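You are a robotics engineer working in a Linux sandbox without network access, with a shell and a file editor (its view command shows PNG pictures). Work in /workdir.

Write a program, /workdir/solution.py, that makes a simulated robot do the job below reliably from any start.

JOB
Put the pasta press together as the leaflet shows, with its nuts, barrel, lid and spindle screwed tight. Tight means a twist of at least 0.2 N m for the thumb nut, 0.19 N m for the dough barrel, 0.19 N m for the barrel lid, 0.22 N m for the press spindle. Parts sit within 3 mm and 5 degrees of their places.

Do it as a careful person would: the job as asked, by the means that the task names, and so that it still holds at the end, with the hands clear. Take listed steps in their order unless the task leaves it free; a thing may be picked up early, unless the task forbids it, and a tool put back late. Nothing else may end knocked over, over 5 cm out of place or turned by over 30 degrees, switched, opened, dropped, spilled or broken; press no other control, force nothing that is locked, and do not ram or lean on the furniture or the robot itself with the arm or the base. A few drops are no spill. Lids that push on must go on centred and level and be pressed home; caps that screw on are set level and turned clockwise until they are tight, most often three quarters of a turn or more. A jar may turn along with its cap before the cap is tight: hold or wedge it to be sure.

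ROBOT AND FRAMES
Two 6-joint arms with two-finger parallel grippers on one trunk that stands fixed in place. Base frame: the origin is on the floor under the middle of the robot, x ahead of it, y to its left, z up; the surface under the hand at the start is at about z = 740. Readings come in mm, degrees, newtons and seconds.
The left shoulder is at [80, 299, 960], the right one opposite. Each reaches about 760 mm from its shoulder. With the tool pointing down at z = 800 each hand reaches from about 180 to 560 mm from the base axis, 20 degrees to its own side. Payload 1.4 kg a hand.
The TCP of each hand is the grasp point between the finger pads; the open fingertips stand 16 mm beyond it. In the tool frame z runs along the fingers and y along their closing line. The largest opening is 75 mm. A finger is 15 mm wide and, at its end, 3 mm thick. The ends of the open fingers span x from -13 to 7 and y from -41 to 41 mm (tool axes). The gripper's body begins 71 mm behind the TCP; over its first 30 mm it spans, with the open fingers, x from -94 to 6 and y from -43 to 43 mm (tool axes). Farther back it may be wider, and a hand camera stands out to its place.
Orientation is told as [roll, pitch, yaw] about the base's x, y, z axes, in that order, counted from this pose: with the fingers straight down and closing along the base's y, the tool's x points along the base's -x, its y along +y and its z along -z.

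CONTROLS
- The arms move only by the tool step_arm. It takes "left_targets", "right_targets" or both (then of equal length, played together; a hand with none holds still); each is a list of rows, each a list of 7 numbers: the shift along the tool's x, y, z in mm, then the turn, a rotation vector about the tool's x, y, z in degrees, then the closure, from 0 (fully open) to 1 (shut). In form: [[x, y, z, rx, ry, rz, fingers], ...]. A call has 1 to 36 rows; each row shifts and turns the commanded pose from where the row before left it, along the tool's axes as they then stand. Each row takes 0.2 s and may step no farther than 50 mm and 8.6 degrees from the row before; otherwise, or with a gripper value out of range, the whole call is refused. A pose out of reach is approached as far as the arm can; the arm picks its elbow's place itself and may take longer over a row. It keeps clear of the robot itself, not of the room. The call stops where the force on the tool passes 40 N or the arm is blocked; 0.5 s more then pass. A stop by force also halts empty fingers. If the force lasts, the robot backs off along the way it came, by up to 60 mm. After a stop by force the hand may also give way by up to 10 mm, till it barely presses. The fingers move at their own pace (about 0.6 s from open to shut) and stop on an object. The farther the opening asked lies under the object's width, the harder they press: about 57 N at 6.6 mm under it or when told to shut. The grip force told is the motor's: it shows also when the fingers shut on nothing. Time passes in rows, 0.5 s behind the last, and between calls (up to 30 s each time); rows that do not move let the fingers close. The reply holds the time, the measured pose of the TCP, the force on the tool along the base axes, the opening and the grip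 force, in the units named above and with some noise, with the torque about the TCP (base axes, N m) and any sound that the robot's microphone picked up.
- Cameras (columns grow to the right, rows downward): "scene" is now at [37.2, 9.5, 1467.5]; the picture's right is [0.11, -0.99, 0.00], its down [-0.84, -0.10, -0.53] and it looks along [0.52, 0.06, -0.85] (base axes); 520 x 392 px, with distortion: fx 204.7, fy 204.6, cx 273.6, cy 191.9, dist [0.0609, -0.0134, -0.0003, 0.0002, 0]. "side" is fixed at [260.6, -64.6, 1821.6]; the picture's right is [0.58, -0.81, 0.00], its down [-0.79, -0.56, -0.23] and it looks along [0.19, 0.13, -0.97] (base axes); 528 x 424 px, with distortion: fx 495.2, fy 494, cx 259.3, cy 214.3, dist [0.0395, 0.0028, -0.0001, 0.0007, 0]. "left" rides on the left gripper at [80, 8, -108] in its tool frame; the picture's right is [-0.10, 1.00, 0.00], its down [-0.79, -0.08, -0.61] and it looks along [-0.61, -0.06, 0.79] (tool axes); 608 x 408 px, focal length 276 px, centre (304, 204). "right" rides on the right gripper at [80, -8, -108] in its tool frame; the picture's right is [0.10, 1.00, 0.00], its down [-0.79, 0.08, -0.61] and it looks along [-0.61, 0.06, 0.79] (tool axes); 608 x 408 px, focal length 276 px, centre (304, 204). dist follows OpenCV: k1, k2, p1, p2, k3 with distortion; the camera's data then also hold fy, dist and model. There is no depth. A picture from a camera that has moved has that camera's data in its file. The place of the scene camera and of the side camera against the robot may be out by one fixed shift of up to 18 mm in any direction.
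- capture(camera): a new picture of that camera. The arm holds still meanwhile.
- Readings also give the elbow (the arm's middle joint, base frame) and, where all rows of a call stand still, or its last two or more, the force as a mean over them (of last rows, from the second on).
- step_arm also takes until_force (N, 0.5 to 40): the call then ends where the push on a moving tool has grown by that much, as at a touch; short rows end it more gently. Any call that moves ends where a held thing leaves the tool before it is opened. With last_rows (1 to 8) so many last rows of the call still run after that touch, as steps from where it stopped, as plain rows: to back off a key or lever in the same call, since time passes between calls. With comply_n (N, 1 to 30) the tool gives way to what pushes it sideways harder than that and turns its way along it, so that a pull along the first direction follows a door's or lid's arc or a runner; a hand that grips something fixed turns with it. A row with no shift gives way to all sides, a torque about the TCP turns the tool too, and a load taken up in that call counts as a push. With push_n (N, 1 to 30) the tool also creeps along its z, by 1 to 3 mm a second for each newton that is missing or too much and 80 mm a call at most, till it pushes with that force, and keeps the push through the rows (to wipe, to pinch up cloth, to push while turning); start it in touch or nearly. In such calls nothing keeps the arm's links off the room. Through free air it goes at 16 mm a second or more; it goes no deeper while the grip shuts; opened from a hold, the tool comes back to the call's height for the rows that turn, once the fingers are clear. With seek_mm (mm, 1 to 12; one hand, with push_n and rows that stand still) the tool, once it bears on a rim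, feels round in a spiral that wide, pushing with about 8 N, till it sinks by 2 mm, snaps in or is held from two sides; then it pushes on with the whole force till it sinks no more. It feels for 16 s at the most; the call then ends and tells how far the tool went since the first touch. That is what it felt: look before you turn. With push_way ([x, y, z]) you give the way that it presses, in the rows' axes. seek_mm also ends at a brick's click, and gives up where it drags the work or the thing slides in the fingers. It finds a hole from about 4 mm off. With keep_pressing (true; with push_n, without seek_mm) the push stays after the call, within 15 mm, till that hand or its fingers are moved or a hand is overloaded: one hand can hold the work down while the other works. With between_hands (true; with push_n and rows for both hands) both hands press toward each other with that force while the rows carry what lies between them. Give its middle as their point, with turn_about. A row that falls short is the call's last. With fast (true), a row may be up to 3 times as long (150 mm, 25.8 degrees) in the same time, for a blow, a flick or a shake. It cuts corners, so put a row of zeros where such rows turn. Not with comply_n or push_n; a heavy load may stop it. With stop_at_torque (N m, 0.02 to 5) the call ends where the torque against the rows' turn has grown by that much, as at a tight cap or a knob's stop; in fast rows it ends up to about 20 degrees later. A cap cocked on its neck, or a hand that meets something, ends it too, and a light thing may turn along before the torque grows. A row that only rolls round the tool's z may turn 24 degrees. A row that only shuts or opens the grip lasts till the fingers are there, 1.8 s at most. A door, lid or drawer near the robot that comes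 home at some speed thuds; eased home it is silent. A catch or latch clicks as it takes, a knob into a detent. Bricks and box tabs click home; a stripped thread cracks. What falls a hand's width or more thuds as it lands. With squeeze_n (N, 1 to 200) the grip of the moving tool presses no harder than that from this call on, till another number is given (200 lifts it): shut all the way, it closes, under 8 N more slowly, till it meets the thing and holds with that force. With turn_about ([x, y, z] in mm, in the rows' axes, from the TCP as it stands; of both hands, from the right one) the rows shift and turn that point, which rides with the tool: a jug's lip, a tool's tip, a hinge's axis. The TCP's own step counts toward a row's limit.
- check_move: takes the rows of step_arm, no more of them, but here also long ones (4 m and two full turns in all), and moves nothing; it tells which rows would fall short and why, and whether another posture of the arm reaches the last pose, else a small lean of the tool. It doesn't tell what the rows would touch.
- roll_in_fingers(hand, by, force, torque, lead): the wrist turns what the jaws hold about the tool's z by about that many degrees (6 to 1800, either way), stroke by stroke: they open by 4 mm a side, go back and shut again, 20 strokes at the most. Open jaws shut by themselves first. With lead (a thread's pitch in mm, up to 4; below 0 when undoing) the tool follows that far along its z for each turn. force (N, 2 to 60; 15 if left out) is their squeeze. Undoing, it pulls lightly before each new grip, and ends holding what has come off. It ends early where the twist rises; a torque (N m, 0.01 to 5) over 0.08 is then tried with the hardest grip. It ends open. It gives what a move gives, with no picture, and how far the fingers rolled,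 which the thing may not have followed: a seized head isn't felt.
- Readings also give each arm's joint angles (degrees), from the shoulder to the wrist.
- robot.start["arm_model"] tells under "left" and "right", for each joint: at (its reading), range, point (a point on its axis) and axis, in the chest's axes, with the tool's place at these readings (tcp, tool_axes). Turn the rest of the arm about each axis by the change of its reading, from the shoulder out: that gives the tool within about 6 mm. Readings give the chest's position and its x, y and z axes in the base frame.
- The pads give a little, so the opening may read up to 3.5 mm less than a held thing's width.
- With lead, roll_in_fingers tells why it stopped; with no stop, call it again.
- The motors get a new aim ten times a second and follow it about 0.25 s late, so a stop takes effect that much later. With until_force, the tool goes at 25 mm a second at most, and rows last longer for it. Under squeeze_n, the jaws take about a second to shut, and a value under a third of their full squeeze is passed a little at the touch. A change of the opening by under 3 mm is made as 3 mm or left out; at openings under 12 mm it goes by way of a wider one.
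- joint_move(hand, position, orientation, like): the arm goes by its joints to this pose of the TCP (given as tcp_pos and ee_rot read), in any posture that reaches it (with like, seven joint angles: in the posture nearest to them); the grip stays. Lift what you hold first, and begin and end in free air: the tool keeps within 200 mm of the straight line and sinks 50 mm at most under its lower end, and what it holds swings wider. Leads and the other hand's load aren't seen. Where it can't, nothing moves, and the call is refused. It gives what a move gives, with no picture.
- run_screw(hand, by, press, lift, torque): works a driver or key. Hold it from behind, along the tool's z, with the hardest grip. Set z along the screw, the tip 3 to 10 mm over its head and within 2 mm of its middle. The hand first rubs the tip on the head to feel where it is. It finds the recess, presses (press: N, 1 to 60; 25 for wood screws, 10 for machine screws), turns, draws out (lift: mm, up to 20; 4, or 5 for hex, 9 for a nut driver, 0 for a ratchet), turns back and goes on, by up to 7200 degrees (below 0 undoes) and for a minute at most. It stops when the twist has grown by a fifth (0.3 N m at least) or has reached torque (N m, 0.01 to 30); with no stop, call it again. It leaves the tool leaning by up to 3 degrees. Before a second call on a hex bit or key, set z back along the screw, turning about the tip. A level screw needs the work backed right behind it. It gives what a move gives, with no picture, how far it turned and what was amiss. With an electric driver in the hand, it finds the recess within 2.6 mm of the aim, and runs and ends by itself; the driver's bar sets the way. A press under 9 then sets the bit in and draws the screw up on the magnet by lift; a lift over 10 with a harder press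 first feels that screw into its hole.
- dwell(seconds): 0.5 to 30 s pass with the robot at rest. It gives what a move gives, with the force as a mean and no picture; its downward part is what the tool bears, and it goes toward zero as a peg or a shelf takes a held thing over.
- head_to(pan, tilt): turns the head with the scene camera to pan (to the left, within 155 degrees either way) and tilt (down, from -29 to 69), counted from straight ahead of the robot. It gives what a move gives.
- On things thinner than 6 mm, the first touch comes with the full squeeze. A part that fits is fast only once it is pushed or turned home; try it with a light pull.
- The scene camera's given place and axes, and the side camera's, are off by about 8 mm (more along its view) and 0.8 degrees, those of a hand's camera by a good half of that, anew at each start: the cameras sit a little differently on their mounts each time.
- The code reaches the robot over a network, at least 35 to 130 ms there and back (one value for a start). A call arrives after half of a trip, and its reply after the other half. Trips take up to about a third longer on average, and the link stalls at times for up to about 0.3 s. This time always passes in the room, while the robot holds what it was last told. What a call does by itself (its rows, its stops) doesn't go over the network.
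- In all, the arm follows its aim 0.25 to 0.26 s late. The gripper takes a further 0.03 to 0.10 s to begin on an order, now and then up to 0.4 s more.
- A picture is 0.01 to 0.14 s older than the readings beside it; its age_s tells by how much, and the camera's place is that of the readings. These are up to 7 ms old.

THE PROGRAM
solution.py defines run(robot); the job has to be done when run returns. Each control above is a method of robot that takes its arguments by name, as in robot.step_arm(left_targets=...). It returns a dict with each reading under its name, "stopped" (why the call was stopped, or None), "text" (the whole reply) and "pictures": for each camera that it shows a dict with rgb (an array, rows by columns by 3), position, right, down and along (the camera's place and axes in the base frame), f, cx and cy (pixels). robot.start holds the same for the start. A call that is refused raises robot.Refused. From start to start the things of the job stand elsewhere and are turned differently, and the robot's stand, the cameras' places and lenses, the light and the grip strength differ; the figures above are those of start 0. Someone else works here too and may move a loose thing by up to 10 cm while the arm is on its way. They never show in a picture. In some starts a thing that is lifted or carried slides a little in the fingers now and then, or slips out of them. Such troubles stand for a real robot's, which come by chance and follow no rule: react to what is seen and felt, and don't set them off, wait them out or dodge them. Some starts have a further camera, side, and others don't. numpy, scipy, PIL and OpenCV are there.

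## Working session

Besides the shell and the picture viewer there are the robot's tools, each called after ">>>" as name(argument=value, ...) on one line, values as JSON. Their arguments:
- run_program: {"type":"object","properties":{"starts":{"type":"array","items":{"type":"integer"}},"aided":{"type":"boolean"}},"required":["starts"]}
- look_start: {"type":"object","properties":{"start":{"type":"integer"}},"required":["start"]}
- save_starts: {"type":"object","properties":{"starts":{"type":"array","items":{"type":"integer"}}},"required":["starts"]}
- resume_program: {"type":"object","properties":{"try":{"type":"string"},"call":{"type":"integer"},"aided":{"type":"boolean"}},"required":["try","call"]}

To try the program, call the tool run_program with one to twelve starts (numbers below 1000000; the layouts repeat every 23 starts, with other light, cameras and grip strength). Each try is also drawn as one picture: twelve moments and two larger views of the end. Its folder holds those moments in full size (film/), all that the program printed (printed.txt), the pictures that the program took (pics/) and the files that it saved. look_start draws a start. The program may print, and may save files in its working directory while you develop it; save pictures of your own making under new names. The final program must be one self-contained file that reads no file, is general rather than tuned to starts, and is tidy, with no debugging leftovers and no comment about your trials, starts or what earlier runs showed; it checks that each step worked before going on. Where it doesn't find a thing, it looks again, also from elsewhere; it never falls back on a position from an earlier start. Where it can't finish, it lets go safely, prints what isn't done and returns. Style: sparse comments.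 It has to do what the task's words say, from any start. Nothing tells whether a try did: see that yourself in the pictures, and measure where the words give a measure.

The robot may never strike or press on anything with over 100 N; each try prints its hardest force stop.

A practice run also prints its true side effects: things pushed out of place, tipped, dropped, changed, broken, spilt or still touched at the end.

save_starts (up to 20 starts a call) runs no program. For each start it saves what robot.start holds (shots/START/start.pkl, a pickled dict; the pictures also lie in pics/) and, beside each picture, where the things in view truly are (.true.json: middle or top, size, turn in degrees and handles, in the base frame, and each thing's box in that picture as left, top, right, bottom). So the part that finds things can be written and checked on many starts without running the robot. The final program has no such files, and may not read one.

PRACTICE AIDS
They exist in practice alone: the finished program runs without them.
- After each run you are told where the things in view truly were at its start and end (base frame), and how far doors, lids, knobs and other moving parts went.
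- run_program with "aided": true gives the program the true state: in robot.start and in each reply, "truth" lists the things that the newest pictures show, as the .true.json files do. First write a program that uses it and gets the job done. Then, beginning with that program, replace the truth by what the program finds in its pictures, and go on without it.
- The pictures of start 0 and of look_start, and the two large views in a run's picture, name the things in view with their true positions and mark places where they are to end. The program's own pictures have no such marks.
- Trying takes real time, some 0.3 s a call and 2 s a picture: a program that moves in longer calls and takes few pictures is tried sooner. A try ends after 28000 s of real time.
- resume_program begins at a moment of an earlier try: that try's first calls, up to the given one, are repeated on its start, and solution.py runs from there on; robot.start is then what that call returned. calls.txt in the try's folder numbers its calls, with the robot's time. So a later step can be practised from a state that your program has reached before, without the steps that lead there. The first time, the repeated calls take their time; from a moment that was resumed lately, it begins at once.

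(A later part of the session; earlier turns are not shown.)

```bash
cd /workdir/dev; wc -l src/*.py; cat src/a_geometry.py src/b_shapes.py
```

```text
  170 src/a_geometry.py
  116 src/b_shapes.py
  324 src/c_vision.py
  125 src/d_finding.py
  305 src/e_arm.py
  227 src/f_plans.py
  294 src/g_hands.py
  301 src/h_job.py
 1862 total
"""Assembles the pasta press with the two arms, guided by the hand cameras. Units: mm, degrees."""
from collections import namedtuple
from functools import cache
from itertools import product

import cv2
import numpy as np
from numpy.linalg import norm
from scipy.spatial.transform import Rotation

TABLE = 740.0
SIDES = {"left": 1, "right": -1}
UP = np.array([0.0, 0.0, 1.0])


class Setback(Exception):
    """A step did not work."""


# ---------------------------------------------------------------- frames

def turn(vector):
    return cv2.Rodrigues(np.radians(np.asarray(vector, float)))[0]


def turn_of(R):
    return Rotation.from_matrix(R).as_rotvec(degrees=True)


def rx(angle):
    c, s = np.cos(np.radians(angle)), np.sin(np.radians(angle))
    return np.array([[1, 0, 0], [0, c, -s], [0, s, c]])


def ry(angle):
    c, s = np.cos(np.radians(angle)), np.sin(np.radians(angle))
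    return np.array([[c, 0, s], [0, 1, 0], [-s, 0, c]])


def rz(angle):
    c, s = np.cos(np.radians(angle)), np.sin(np.radians(angle))
    return np.array([[c, -s, 0], [s, c, 0], [0, 0, 1]])


def frame(R=np.eye(3), p=(0, 0, 0)):
    T = np.eye(4)
    T[:3, :3], T[:3, 3] = R, p
    return T


def shift(*p):
    return frame(p=p)


def nudge(six):
    return frame(turn(six[3:]), six[:3])


def inv(T):
    return frame(T[:3, :3].T, -T[:3, :3].T @ T[:3, 3])


def apply(T, points):
    return np.asarray(points, float) @ T[:3, :3].T + T[:3, 3]


def cross(a, b):
    return np.array([a[1] * b[2] - a[2] * b[1], a[2] * b[0] - a[0] * b[2], a[0] * b[1] - a[1] * b[0]])


def heading(v):
    return np.degrees(np.arctan2(v[1], v[0]))


def lean(T):
    return np.degrees(np.arccos(np.clip(T[2, 2], -1, 1)))


def wrap(angle, period=360):
    return (angle + period / 2) % period - period / 2


@cache
def circle(radius, count, phase=0):
    a = np.radians(phase + 360 * np.arange(count) / count)
    return radius * np.c_[np.cos(a), np.sin(a)]


# ---------------------------------------------------------------- arm kinematics

DOWN = np.diag([-1.0, 1.0, -1.0])
UPPER, FORE, WRIST, HAND = 264.0, np.array([-60.0, 0, 245]), 74.0, np.array([44.0, 0, 166.3])
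BEND = np.degrees(np.arctan2(-FORE[0], FORE[2]))
LOWEST, HIGHEST = np.array([-120, -85, BEND + 12, -86, -86, -116]), np.array([120, 115, 170, 86, 86, 116])


def shoulder(side):
    return np.array([60.0, 300.0 * side, 960.0])


def pointing(yaw, tilt=0):
    """Tool axes with the fingers down, leaning forward by tilt, and turned by yaw."""
    return rz(yaw) @ ry(-tilt) @ DOWN


def links(side, q):
    """The elbow, the two wrist joints and the tool's frame at joint angles q."""
    R = rz(q[0])
    elbow = shoulder(side) + R @ (ry(q[1]) @ [0, 0, UPPER] + [20, 0, 0])
    R = R @ ry(q[1] + q[2])
    first = elbow + R @ FORE
    R = R @ ry(q[3])
    second = first + R[:, 2] * WRIST
    R = R @ rx(q[4]) @ rz(q[5])
    return elbow, first, second, frame(R, second + R @ HAND)


def forward(side, q):
    return links(side, q)[3]


def inverse(side, T):
    """Joint angles for a tool frame, or None beyond the arm's length."""
    w = T[:3, 3] - T[:3, :3] @ HAND - shoulder(side)
    swing = heading(w)
    M = rz(-swing) @ T[:3, :3]
    pitch = np.degrees(np.arctan2(M[0, 2], M[2, 2])) % 360
    aside = -np.degrees(np.arcsin(np.clip(M[1, 2], -1, 1)))
    roll = heading(((ry(pitch) @ rx(aside)).T @ M)[:, 0])
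    out = np.hypot(w[0], w[1]) - 20 - WRIST * np.sin(np.radians(pitch))
    up = w[2] - WRIST * np.cos(np.radians(pitch))
    fore = norm(FORE)
    c = (out ** 2 + up ** 2 - UPPER ** 2 - fore ** 2) / (2 * UPPER * fore)
    if abs(c) > 1:
        return None
    fold = np.arccos(c)
    upper = np.degrees(np.arctan2(out, up) - np.arctan2(fore * np.sin(fold), UPPER + fore * c))
    elbow = np.degrees(fold) + BEND
    return np.array([swing, upper, elbow, pitch - upper - elbow, aside, roll])


def spare(q):
    """How many degrees q keeps from the joint limits."""
    return -99.0 if q is None else min((q - LOWEST).min(), (HIGHEST - q).min())


# An arm's errors: joint offsets, sag, backlash, shoulder place, camera mount and a local rest.
OFFSET, SAG, PLAY, STAND, MOUNT, REST = (slice(0, 6), slice(6, 9), slice(9, 15), slice(15, 21),
                                         slice(21, 27), slice(27, 33))
ERROR_MEAN = np.r_[np.zeros(6), .5, 1.2, 4, .18, .08, .03, .1, .15, .1, 0, 0, 0, 0, -.5, np.zeros(13)]
ERROR_SPREAD = np.r_[.4, .7, .9, 3, 2, 3, .5, 1.2, 3, .06, .06, .05, .2, .08, .25, 10, 6, 5, .3, .5, .3,
                     4, 4, 4, .35, .35, .35, .6, .6, .5, .13, .13, .13]


def levers(q):
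    """The arm's weight about its three level joints."""
    own = np.sin(np.radians([q[1], q[1] + q[2] - BEND, q[1] + q[2] + q[3]])) * [.79, .4, .11]
    return np.cumsum(own[::-1])[::-1]


def true_tool(side, q, lag, errors, rest=1.0):
    """Where the tool truly is when the joints read q and trail their command by lag."""
    q = q + errors[OFFSET] + errors[PLAY] * np.clip(lag / [.4, 1, 1, 1, .6, 1], -1, 1)
    q[1:4] += errors[SAG] * levers(q)
    stand = shift(*shoulder(side)) @ nudge(errors[STAND]) @ shift(*-shoulder(side))
    return stand @ forward(side, q) @ nudge(rest * errors[REST])


def mount(side, errors):
    return frame(rz(90 + 5.6 * side) @ rx(-37.75), [79.9, 7.8 * side, -107.7]) @ nudge(errors[MOUNT])


# ---------------------------------------------------------------- the parts

class Shape:
    """Edges and bulk of a part in its own frame, whose origin is the middle of its foot."""

    def __init__(self, rings=(), bars=(), tubes=(), patches=(), period=0):
        self.rings = rings      # x, y, radius, z, and for an arc its middle's heading and half its angle
        self.bars = bars        # one end, other end, radius
        self.tubes = tubes      # x, y, inner radius, outer radius, foot, top
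        self.patches = patches  # colour, inner radius, outer radius, z
        self.period = period    # the turn after which it looks the same; 0 if round
        self.radius = max((np.hypot(t[0], t[1]) + t[3] for t in tubes), default=0)
        self.core = self.radius if self.radius > 80 else min(self.radius, 33)
        self.height = max((t[5] for t in tubes), default=0)


def post(radius, foot, top, x=0, y=0):
    return (x, y, foot), (x, y, top), radius


RODS = circle(66, 3, 90)
ARM_EDGES = [(rz(a) @ [y, 36, 7.8], rz(a) @ [y, 57, 7.8], 0) for a in (0, 120, 240) for y in (-10, 10)]
DISC = Shape([(0, 0, 81.6, 11.2), (0, 0, 81.7, 1)], [], [(0, 0, 0, 81.6, 0, 11.2)], [("red", 40, 78, 12)])
SHAPES = {
    "base": Shape(DISC.rings + [(x, y, 3.5, 95) for x, y in RODS], [post(4, 14, 93, x, y) for x, y in RODS],
                  DISC.tubes + [(x, y, 0, 3.7, 0, 95) for x, y in RODS], DISC.patches, 120),
    "dish": Shape([(0, 0, 49.8, 26), (0, 0, 46.2, 26), (0, 0, 46.2, 6)], [],
                  [(0, 0, 46.2, 49.8, 21, 26), (0, 0, 0, 31, 0, 9), (0, 0, 43, 46.2, 6, 21), (0, 0, 0, 45, 6, 9)],
                  [("white", 0, 44, 26)]),
    "leg": Shape([(0, 0, 10.9, 60), (0, 0, 4.5, 60), (0, 0, 10.9, 0)], [post(10.9, 0, 60)],
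                 [(0, 0, 0, 10.9, 0, 60)], [("wood", 6, 10, 60), ("dark", 0, 3, 60)]),
    "plate": Shape([ring for x, y in RODS for ring in ((x, y, 4.75, 7.8), (x, y, 12.9, 7.8, heading((x, y)), 125),
                                                       (0, 0, 34, 7.7, heading((-x, -y)), 41))]
                   + [(0, 0, 22.7, 17.3), (0, 0, 24.8, 17.3)],
                   ARM_EDGES,
                   [(0, 0, 22.7, 24.8, 0, 17.3), (0, 0, 19, 34, 0, 7.7)]
                   + [(k * x, k * y, 0, r, 0, 7.8) for x, y in RODS for k, r in ((1, 12.9), (.66, 10))],
                   [("steel", 24, 32, 10)], 120),
    "nut": Shape([(0, 0, 13.3, 14), (0, 0, 4, 14), (0, 0, 13.5, 4)], [], [(0, 0, 0, 13.3, 4, 14), (0, 0, 0, 7, 0, 4)],
                 [("brass", 6, 12, 14), ("dark", 0, 2.5, 14)]),
    "die": Shape([(0, 0, 21.5, 17.5), (0, 0, 21.5, 0)], [], [(0, 0, 0, 21.5, 0, 17.5)],
                 [("brass", 17, 20, 18), ("brass", 0, 7, 18), ("spotted", 11, 14, 18)]),
    "barrel": Shape([(0, 0, 22.6, 77), (0, 0, 28.8, 68)], [],
                    [(0, 0, 22.6, 25.5, 0, 77), (0, 0, 22.6, 28.8, 0, 68)],
                    [("steel", 23, 26, 77), ("dark", 0, 19, 77)]),
    "piston": Shape([(0, 0, 21.8, 19.3), (0, 0, 22, 0), (0, 0, 6.5, 41)], [post(7, 20, 40)],
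                    [(0, 0, 0, 21.8, 0, 19.3), (0, 0, 0, 6.5, 0, 41)], [("white", 0, 19, 20)]),
    "lid": Shape([(0, 0, 29, 16), (0, 0, 29, 0), (0, 0, 5.2, 21)], [],
                 [(0, 0, 0, 29, 0, 16), (0, 0, 0, 12, 0, 21)], [("red", 8, 26, 16)]),
    "spindle": Shape([(0, 0, 11.8, 55)], [((13 * s, 0, 44), (31 * s, 0, 44), 6) for s in (1, -1)] + [post(4.5, 3, 31)],
                     [(0, 0, 0, 4.3, 0, 33), (0, 0, 0, 12, 33, 55)] + [(x, 0, 0, 5.5, 39, 49) for x in (-27, -17, 17, 27)],
                     [("steel", 0, 10, 55)], 180),
    "holder": Shape([(0, 0, 5.7, 30), (0, 0, 27.6, 28.5), (0, 0, 27.6, 0)], [], [(0, 0, 0, 27.6, 0, 28.5)],
                    [("wood", 9, 25, 30), ("dark", 0, 3.5, 30)]),
}

# A finger's corners in the tool frame; y counts outward from its pad.
FINGER = np.array([[8.2, 0, 11.4], [7.3, 2.4, 13.3], [5, 1.7, 16.5], [-2.1, 0, 16.5], [-4, 2, 16.5], [-17.9, 0, -2],
                   [-47.8, 0, -48], [8.5, 0, -64], [8.9, 6.4, -16], [9.1, 21.8, -53], [8, 23.5, -64]])


def finger_edges(gap):
    ends = [(FINGER[1], FINGER[8]), (FINGER[8], FINGER[9]), (FINGER[0], FINGER[1])]
    if gap > 60:
        ends += [(FINGER[3], FINGER[5]), (FINGER[5], FINGER[6])]
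    return Shape(bars=[((a + [0, gap / 2, 0]) * [1, s, 1], (b + [0, gap / 2, 0]) * [1, s, 1], 0)
                       for a, b in ends for s in (1, -1)])


def hidden(points, eye, tubes, skin=.35):
    """Which points the tubes hide from the eye."""
    out = np.zeros(len(points), bool)
    d = eye - points
    dz = np.where(abs(d[:, 2]) < 1e-6, 1e-6, d[:, 2])
    a = (d[:, :2] ** 2).sum(1) + 1e-9
    for x, y, inner, outer, foot, top in tubes:
        p = points[:, :2] - [x, y]
        t0, t1 = (foot + skin - points[:, 2]) / dz, (top - skin - points[:, 2]) / dz
        b, c = (p * d[:, :2]).sum(1), (p ** 2).sum(1)
        root = np.sqrt(np.maximum(b * b - a * (c - (outer - skin) ** 2), 0))
        enter = np.maximum(np.maximum(np.minimum(t0, t1), (-b - root) / a), 0)
        leave = np.minimum(np.minimum(np.maximum(t0, t1), (root - b) / a), 1)
        hit = enter < leave
        if inner:
            far = np.maximum(c + 2 * b * enter + a * enter ** 2, c + 2 * b * leave + a * leave ** 2)
            hit &= far > (inner + skin) ** 2
        out |= hit
    return out


def outline(shape, eye, step):
    """Points on the shape's edges as seen from the eye, and the edges' directions there."""
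    points, ways = [], []
    for x, y, radius, z, *arc in shape.rings:
        spokes = circle(1, int(np.clip(6.3 * radius / step, 10, 90)))
        if arc:
            spokes = spokes[abs(wrap(heading(spokes.T) - arc[0])) < arc[1]]
        points.append(np.c_[radius * spokes + [x, y], np.full(len(spokes), z)])
        ways.append(np.c_[-spokes[:, 1], spokes[:, 0], np.zeros(len(spokes))])
    for a, b, radius in shape.bars:
        a, way = np.array(a, float), np.subtract(b, a)
        axis = way / norm(way)
        off = eye - a - axis * ((eye - a) @ axis)
        if norm(off) < 1.5 * radius + 1:
            continue
        seen = norm(way) * norm(off) / norm(eye - a)
        along = a + np.linspace(0, 1, int(np.clip(seen / step, 2, 20)) + 2)[1:-1, None] * way
        c = radius / norm(off)
        for s in (1, -1) if radius else (1,):
            points.append(along + c * (c * off + s * np.sqrt(1 - c * c) * cross(axis, off)))
            ways.append(np.tile(axis, (len(along), 1)))
    points, ways = np.concatenate(points), np.concatenate(ways)
    shown = ~hidden(points, eye, shape.tubes)
    return points[shown], ways[shown]
```

```bash
cd /workdir/dev; cat src/c_vision.py
```

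```text
# ---------------------------------------------------------------- pictures

MAP_CORNER, MAP_SIZE, CELL = np.array([110.0, -690.0]), (375, 640), 2.0
SCATTER = np.random.default_rng(0).normal(size=(1200, 6))


def ramp(value, low, high):
    return np.clip((value - low) / (high - low), 0, 1)


class Picture:
    """A hand camera's picture with the readings of its arm."""

    def __init__(self, shot, side, q, lag, gap):
        self.side, self.q, self.lag, self.gap = side, q, lag, gap
        self.f, self.centre = shot["f"], np.array([shot["cx"], shot["cy"]]) - .5
        self.image = cv2.GaussianBlur(np.float32(shot["rgb"][:300]), (0, 0), .7)  # below lies the gripper
        dx, dy = (cv2.Sobel(self.image, -1, i, 1 - i, scale=1 / 8) for i in (1, 0))
        self.slopes = np.dstack([(dx * dx).sum(2), (dx * dy).sum(2), (dy * dy).sum(2)])
        self.camera = self.on_tool = self.clear = self.maps = None

    def prepare(self, camera, on_tool):
        self.camera, self.on_tool = camera, on_tool
        fingers = np.zeros(self.image.shape[:2], np.uint8)
        for s in (1, -1):
            corners = self.pixels(apply(inv(on_tool), (FINGER + [0, self.gap / 2, 0]) * [1, s, 1]))
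            for part in (corners[:9], corners[6:]):
                cv2.fillConvexPoly(fingers, cv2.convexHull(np.round(part).astype(np.int32)), 1)
        self.clear = 1 - cv2.dilate(fingers, np.ones((7, 7), np.uint8))
        self.clear[-3:] = self.clear[:3] = self.clear[:, :3] = self.clear[:, -3:] = 0

    def colour(self, name):
        """How much each pixel is of that colour, from 0 to 255, judged against the table's."""
        if self.maps is None:
            log = np.log(self.image + 8)
            tones = np.dstack([log[..., 0] - log[..., 1], log[..., 2] - log[..., 1], log[..., 1]])
            wooden = (tones[..., 0] - tones[..., 1] > .22) & (tones[..., 1] < -.1) & (self.clear > 0)
            a, b, light = cv2.split(tones - np.median(tones[wooden] if wooden.any() else tones[0], 0))
            grey = ramp(b - a, .2, .4)
            maps = dict(red=ramp(a, .15, .35), steel=grey * ramp(light, -1.3, -.9), white=grey * ramp(light, -.2, .05),
                        brass=ramp(-b - 1.4 * a, .12, .25), dark=ramp(-light, .2, .55),
                        spotted=ramp(cv2.morphologyEx(light, cv2.MORPH_BLACKHAT, np.ones((15, 15))), .2, .5),
                        wood=ramp(-np.hypot(a, b), -.2, -.1) * ramp(light, -.6, -.35))
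            maps["spotted"] = cv2.dilate(maps["spotted"], np.ones((3, 3)))
            self.maps = {key: np.uint8(255 * value) for key, value in maps.items()}
        return self.maps[name]

    def from_above(self, image, z):
        """The picture laid on the level plane at height z, in the cells of the table's map."""
        back = inv(self.camera) @ shift(*MAP_CORNER, z) @ np.diag([CELL, CELL, 1, 1])
        K = np.array([[self.f, 0, self.centre[0]], [0, self.f, self.centre[1]], [0, 0, 1]])
        flat = cv2.warpPerspective(image, K @ back[:3, [1, 0, 3]], MAP_SIZE[::-1],
                                   flags=cv2.INTER_LINEAR | cv2.WARP_INVERSE_MAP)
        depth = back[2, 0] * np.arange(MAP_SIZE[0])[:, None] + back[2, 1] * np.arange(MAP_SIZE[1]) + back[2, 3]
        return np.float32(flat) * ((depth > 30) & (depth < 600))

    def pixels(self, X):
        return X[..., :2] / np.maximum(X[..., 2:], 1) * self.f + self.centre

    def on_plane(self, pixel, z):
        ray = self.camera[:3, :3] @ np.r_[(pixel - self.centre) / self.f, 1]
        return self.camera[:3, 3] + ray * (z - self.camera[2, 3]) / min(ray[2], -1e-3)

    @staticmethod
    def sample(image, u):
        if not u.size:
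            return np.zeros(u.shape[:-1] + image.shape[2:], image.dtype)
        grid = np.clip(u, -999, 9999).astype(np.float32).reshape(-1, u.shape[-2], 2)
        return cv2.remap(image, grid, None, cv2.INTER_LINEAR).reshape(u.shape[:-1] + image.shape[2:])

    def visible(self, X, blockers):
        shown = (X[:, 2] > 30) & (self.sample(self.clear, self.pixels(X)) > 0)
        for shape, A in blockers:
            back = inv(A)
            shown &= ~hidden(apply(back, X), back[:3, 3], shape.tubes)
        return shown

    def edges(self, shape, A, blockers=None):
        """The visible outline of a shape at A: camera points, pixels and pixel normals."""
        points, ways = outline(shape, inv(A)[:3, 3], 3 * norm(A[:3, 3]) / self.f)
        X, ways = apply(A, points), ways @ A[:3, :3].T
        if blockers is not None:
            shown = self.visible(X, blockers)
            X, ways = X[shown], ways[shown]
        u = self.pixels(X)
        t = self.pixels(X + .1 * ways) - u
        return X, u, np.c_[-t[:, 1], t[:, 0]] / (norm(t, axis=1, keepdims=True) + 1e-9)

    def support(self, u, n):
        """How well the picture's edges follow each point of an outline, up to 1; u may be a stack of outlines."""
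        s = self.sample(self.slopes, u)
        across = s[..., 0] * n[:, 0] ** 2 + 2 * s[..., 1] * n[:, 0] * n[:, 1] + s[..., 2] * n[:, 1] ** 2
        total = s[..., 0] + s[..., 2]
        return (2 * across - total) / (total + 1e-3) * np.sqrt(total) / (np.sqrt(total) + 8)

    def best_shift(self, u, n, spread):
        """The shift of an outline, within the covariance spread, that fits best, and its support."""
        reach = int(min(3 * np.sqrt(spread.diagonal().max()), 45)) + 1
        grid = np.mgrid[-reach:reach + 1, -reach:reach + 1].reshape(2, -1).T
        far = (grid @ np.linalg.inv(spread) * grid).sum(1)
        grid, far = grid[far <= 10], far[far <= 10]
        thin = slice(None, None, 1 + len(u) * len(grid) // 300000)
        scores = self.support(u[thin] + grid[:, None], n[thin]).mean(1)
        best = np.argmax(scores - .008 * far)
        return grid[best], scores[best]

    def best_twist(self, u, n, rates, spread):
        """The change of pose, within the covariance spread, that lays an outline best on the picture's edges."""
        thin = slice(None, None, 1 + len(u) // 100)
        u, n, rates = u[thin], n[thin], rates[thin]
        profiles = self.support(u + np.arange(-14, 14.1, .5)[:, None, None] * n, n)
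        profiles -= .5 * cv2.blur(profiles, (1, 9))
        values, axes = np.linalg.eigh(spread)
        root, draws = axes * np.sqrt(np.maximum(values, 0)), np.zeros((1, 6))
        for width in (1.3, .6, .3, .15):
            draws = draws[np.arange(len(SCATTER)) % len(draws)] + width * SCATTER
            index = np.clip(np.round(2 * draws @ (rates @ root).T + 28), 0, 56).astype(int)
            scores = profiles[index, np.arange(len(u))].mean(1) - .002 * (draws ** 2).sum(1)
            draws = draws[np.argsort(-scores)[:int(30 * width)]]
        return root @ draws[0]

    def edge_offsets(self, u, n, width):
        """How far along its normal the nearest strong edge lies from each point, and how clear it is."""
        steps = np.arange(-np.ceil(2.2 * width) - 1.5, np.ceil(2.2 * width) + 1.6, .5)
        colours = self.sample(self.image, u[:, None] + steps[None, :, None] * n[:, None])
        slope = norm(colours[:, 2:] - colours[:, :-2], axis=2)
        peak = (slope[:, 1:-1] >= slope[:, :-2]) & (slope[:, 1:-1] >= slope[:, 2:])
        i, j = np.arange(len(u)), (np.sqrt(slope[:, 1:-1]) * peak * np.exp(-.5 * (steps[2:-2] / width) ** 2)).argmax(1)
        a, b, c = slope[i, j], slope[i, j + 1], slope[i, j + 2]
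        offsets = steps[j + 2] + .25 * np.clip((a - c) / np.minimum(a - 2 * b + c, -1e-3), -1, 1)
        return offsets, np.clip((b - 3) / 12, 0, 1) * peak[i, j]


class Thing:
    def __init__(self, kind, index):
        self.kind, self.shape, self.slot = kind, SHAPES[kind], slice(index, index + 6)
        self.parent = None  # None on the table, a side while held, or the thing it is fixed to
        self.axes = np.eye(3)
        self.known = self.fitted = False
        self.match, self.rod = None, 0


class World:
    """One Kalman filter over both arms' errors and the places of all things."""
    COUNTS = dict(base=1, dish=1, leg=3, plate=1, nut=3, die=1, barrel=1, piston=1, lid=1, spindle=1, holder=1)

    def __init__(self):
        size = len(ERROR_MEAN)
        self.slots = {1: np.arange(size), -1: np.arange(size, 2 * size)}
        kinds = [kind for kind, count in self.COUNTS.items() for _ in range(count)]
        self.things = [Thing(kind, 2 * size + 6 * i) for i, kind in enumerate(kinds)]
        self.x = np.r_[ERROR_MEAN, ERROR_MEAN, np.zeros(6 * len(kinds))]
        self.P = np.diag(np.r_[ERROR_SPREAD, ERROR_SPREAD, np.zeros(6 * len(kinds))] ** 2)
        self.seen_from = {1: np.zeros(6), -1: np.zeros(6)}
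        self.strangers = []  # tubes round whatever else stands on the table

    def all(self, kind):
        return [t for t in self.things if t.kind == kind]

    def one(self, kind):
        return self.all(kind)[0]

    def errors(self, side, x=None):
        return (self.x if x is None else x)[self.slots[side]]

    def kept(self, side, q):
        """The share of the local rest that carries over from the last picture to the posture q."""
        return .9 * np.exp(-norm(q - self.seen_from[side]) / 25)

    def tool(self, side, q, lag):
        return true_tool(side, q, lag, self.errors(side), self.kept(side, q) / .9)

    def local(self, thing, x=None):
        six = (self.x if x is None else x)[thing.slot]
        return frame(turn(six[3:]) @ thing.axes, six[:3])

    def pose(self, thing, x=None):
        T = self.local(thing, x)
        return self.pose(thing.parent, x) @ T if isinstance(thing.parent, Thing) else T

    def place(self, thing, T, spread, parent=None):
        thing.parent, thing.axes, thing.known = parent, T[:3, :3].copy(), True
        self.x[thing.slot] = np.r_[T[:3, 3], 0, 0, 0]
        self.P[thing.slot] = self.P[:, thing.slot] = 0
        self.loosen(thing, spread)

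    def stand(self, thing, xy, yaw, spread, yaw_spread=5):
        self.place(thing, frame(rz(yaw), [xy[0], xy[1], TABLE]),
                   [spread, spread, .1, .03, .03, yaw_spread if thing.shape.period else 0])

    def loosen(self, thing, spread):
        self.P[thing.slot, thing.slot] += np.diag(np.square(spread))

    def doubt(self, share):
        """Takes back some certainty before the same pictures are used again."""
        for slot in self.slots.values():
            self.P[slot, slot] += (share * ERROR_SPREAD) ** 2

    def cameras(self, pic, x):
        errors = self.errors(pic.side, x)
        on_tool = mount(pic.side, errors)
        return true_tool(pic.side, pic.q, pic.lag, errors) @ on_tool, on_tool

    def in_camera(self, thing, cameras, x):
        """A thing's frame as the camera has it; None stands for the fingers."""
        if thing is None:
            return inv(cameras[1])
        return inv(cameras[thing.parent in (1, -1)]) @ self.pose(thing, x)

    def twists(self, pic, things, x):
        """For each thing, how its place before the camera changes with the filter's state."""
        here = self.cameras(pic, x)
        moved = [(i, self.cameras(pic, x + .01 * (np.arange(len(x)) == i))) for i in self.slots[pic.side]]
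        out = {}
        for thing in things:
            B, back = np.zeros((6, len(x))), inv(self.in_camera(thing, here, x))
            own = [t for t in (thing, getattr(thing, "parent", None)) if isinstance(t, Thing)]
            changes = [(i, self.in_camera(thing, c, x)) for i, c in moved]
            changes += [(i, self.in_camera(thing, here, x + .01 * (np.arange(len(x)) == i)))
                        for t in own for i in range(t.slot.start, t.slot.stop)]
            for i, A in changes:
                D = A @ back
                B[:, i] = np.r_[D[:3, 3], (D[2, 1] - D[1, 2]) / 2, (D[0, 2] - D[2, 0]) / 2, (D[1, 0] - D[0, 1]) / 2] * 100
            out[thing] = B
        return out

    def scene(self, pic, x=None):
        """The frames of the known things before the camera."""
        cameras = (pic.camera, pic.on_tool) if x is None else self.cameras(pic, x)
        frames = {t: self.in_camera(t, cameras, x) for t in self.things if t.known and t.parent != -pic.side}
        return {t: A for t, A in frames.items() if A[2, 3] > 20}

    @staticmethod
    def blockers(frames, A, shape, but=None):
        def near(t, B):
            apart = norm(cross(A[:3, 3], B[:3, 3])) / max(norm(A[:3, 3]), norm(B[:3, 3]))
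            return apart < shape.radius + shape.height + t.shape.radius + t.shape.height
        return [(t.shape, B) for t, B in frames.items() if t is not but and near(t, B)]

    def observe(self, pic):
        """Fits the known things to a picture. Each thing's match tells how well it fits, None if unseen."""
        rest = self.slots[pic.side][REST]
        kept = self.kept(pic.side, pic.q)
        self.x[rest] *= kept
        self.P[rest] *= kept
        self.P[:, rest] *= kept
        self.P[rest, rest] += (1 - kept ** 2) * ERROR_SPREAD[REST] ** 2
        self.seen_from[pic.side] = pic.q
        pic.prepare(*self.cameras(pic, self.x))
        for thing in self.things:
            thing.match = None
        frames = self.scene(pic)
        shown = [t for t, A in frames.items()
                 if A[2, 3] < 650 and len(pic.edges(t.shape, A, self.blockers(frames, A, t.shape, t))[0]) >= 12]
        shown.sort(key=lambda t: -t.shape.radius / norm(frames[t][:3, 3]))
        if not any(t.parent == pic.side for t in self.things):
            shown.insert(0, None)
        while shown:
            x, P, matches = self.fit(pic, shown)
            for thing in filter(None, shown):
                thing.match = matches[thing]
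            poor = [t for t in shown if matches[t] < .5]
            if not poor:
                self.x, self.P = x, P
                break
            shown.remove(min(poor, key=matches.get))
        pic.prepare(*self.cameras(pic, self.x))

    def outlines(self, pic, things, x):
        frames, cameras = self.scene(pic, x), self.cameras(pic, x)
        for thing in things:
            A = self.in_camera(thing, cameras, x)
            if thing is None:
                X, u, n = pic.edges(finger_edges(pic.gap), A)
                yield thing, X[u[:, 1] < 290], u[u[:, 1] < 290], n[u[:, 1] < 290]
            else:
                yield thing, *pic.edges(thing.shape, A, self.blockers(frames, A, thing.shape, thing))

    def fit(self, pic, things):
        def rates(X, n):
            G = np.c_[n * pic.f / X[:, 2:], -(n * X[:, :2]).sum(1) * pic.f / X[:, 2] ** 2]
            return np.c_[G, np.cross(X, G)]

        x, P, twists = self.x.copy(), self.P.copy(), self.twists(pic, things, self.x)
        for thing, B in twists.items():
            _, X, u, n = next(self.outlines(pic, [thing], x))
            if len(X) < 8:
                continue
            J = rates(np.tile(X.mean(0), (2, 1)), np.eye(2)) @ B
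            spread = J @ P @ J.T
            if spread.trace() > 18:
                step, support = pic.best_shift(u, n, spread)
                if support > .15:
                    gain = P @ J.T @ np.linalg.inv(spread + 4 * np.eye(2))
                    x, P = x + gain @ step, P - gain @ J @ P
                    _, X, u, n = next(self.outlines(pic, [thing], x))
            G, spread = rates(X, n), B @ P @ B.T
            if len(X) >= 8 and (G @ spread * G).sum(1).mean() > .5:
                H = 15 * G.T @ G / len(G)
                gain = P @ B.T @ np.linalg.inv(np.eye(6) + H @ spread) @ H
                x, P = x + gain @ pic.best_twist(u, n, G, spread), P - gain @ B @ P
        matches = dict.fromkeys(things, 0.0)
        for width in (1.8, 1.3, 1):
            lines = [(t, rates(X, n) @ twists[t], *pic.edge_offsets(u, n, width))
                     for t, X, u, n in self.outlines(pic, things, x) if len(X) >= 8]
            if not lines:
                break
            J, e = np.vstack([line[1] for line in lines]), np.concatenate([line[2] for line in lines])
            # Neighbouring points share their errors, so a thing counts as a few points only.
            w = np.concatenate([line[3] * min(1, 25 / len(line[3])) for line in lines]) / (.45 * width) ** 2
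            used = np.flatnonzero(abs(J).sum(0))
            J, before = J[:, used], (x - self.x)
            change = before
            for _ in range(3):
                W = w / (1 + ((e - J @ (change - before)[used]) / (.6 * width)) ** 2)
                H = J.T @ (J * W[:, None])
                gain = self.P[:, used] @ np.linalg.inv(np.eye(len(used)) + H @ self.P[np.ix_(used, used)])
                change = gain @ (J.T @ (W * (e + J @ before[used])))
            x, P = self.x + change, self.P - gain @ H @ self.P[used]
            for thing, Jt, et, wt in lines:
                matches[thing] = np.mean(wt * (abs(et - Jt @ (change - before)) < 1))
        return x, (P + P.T) / 2, matches
```

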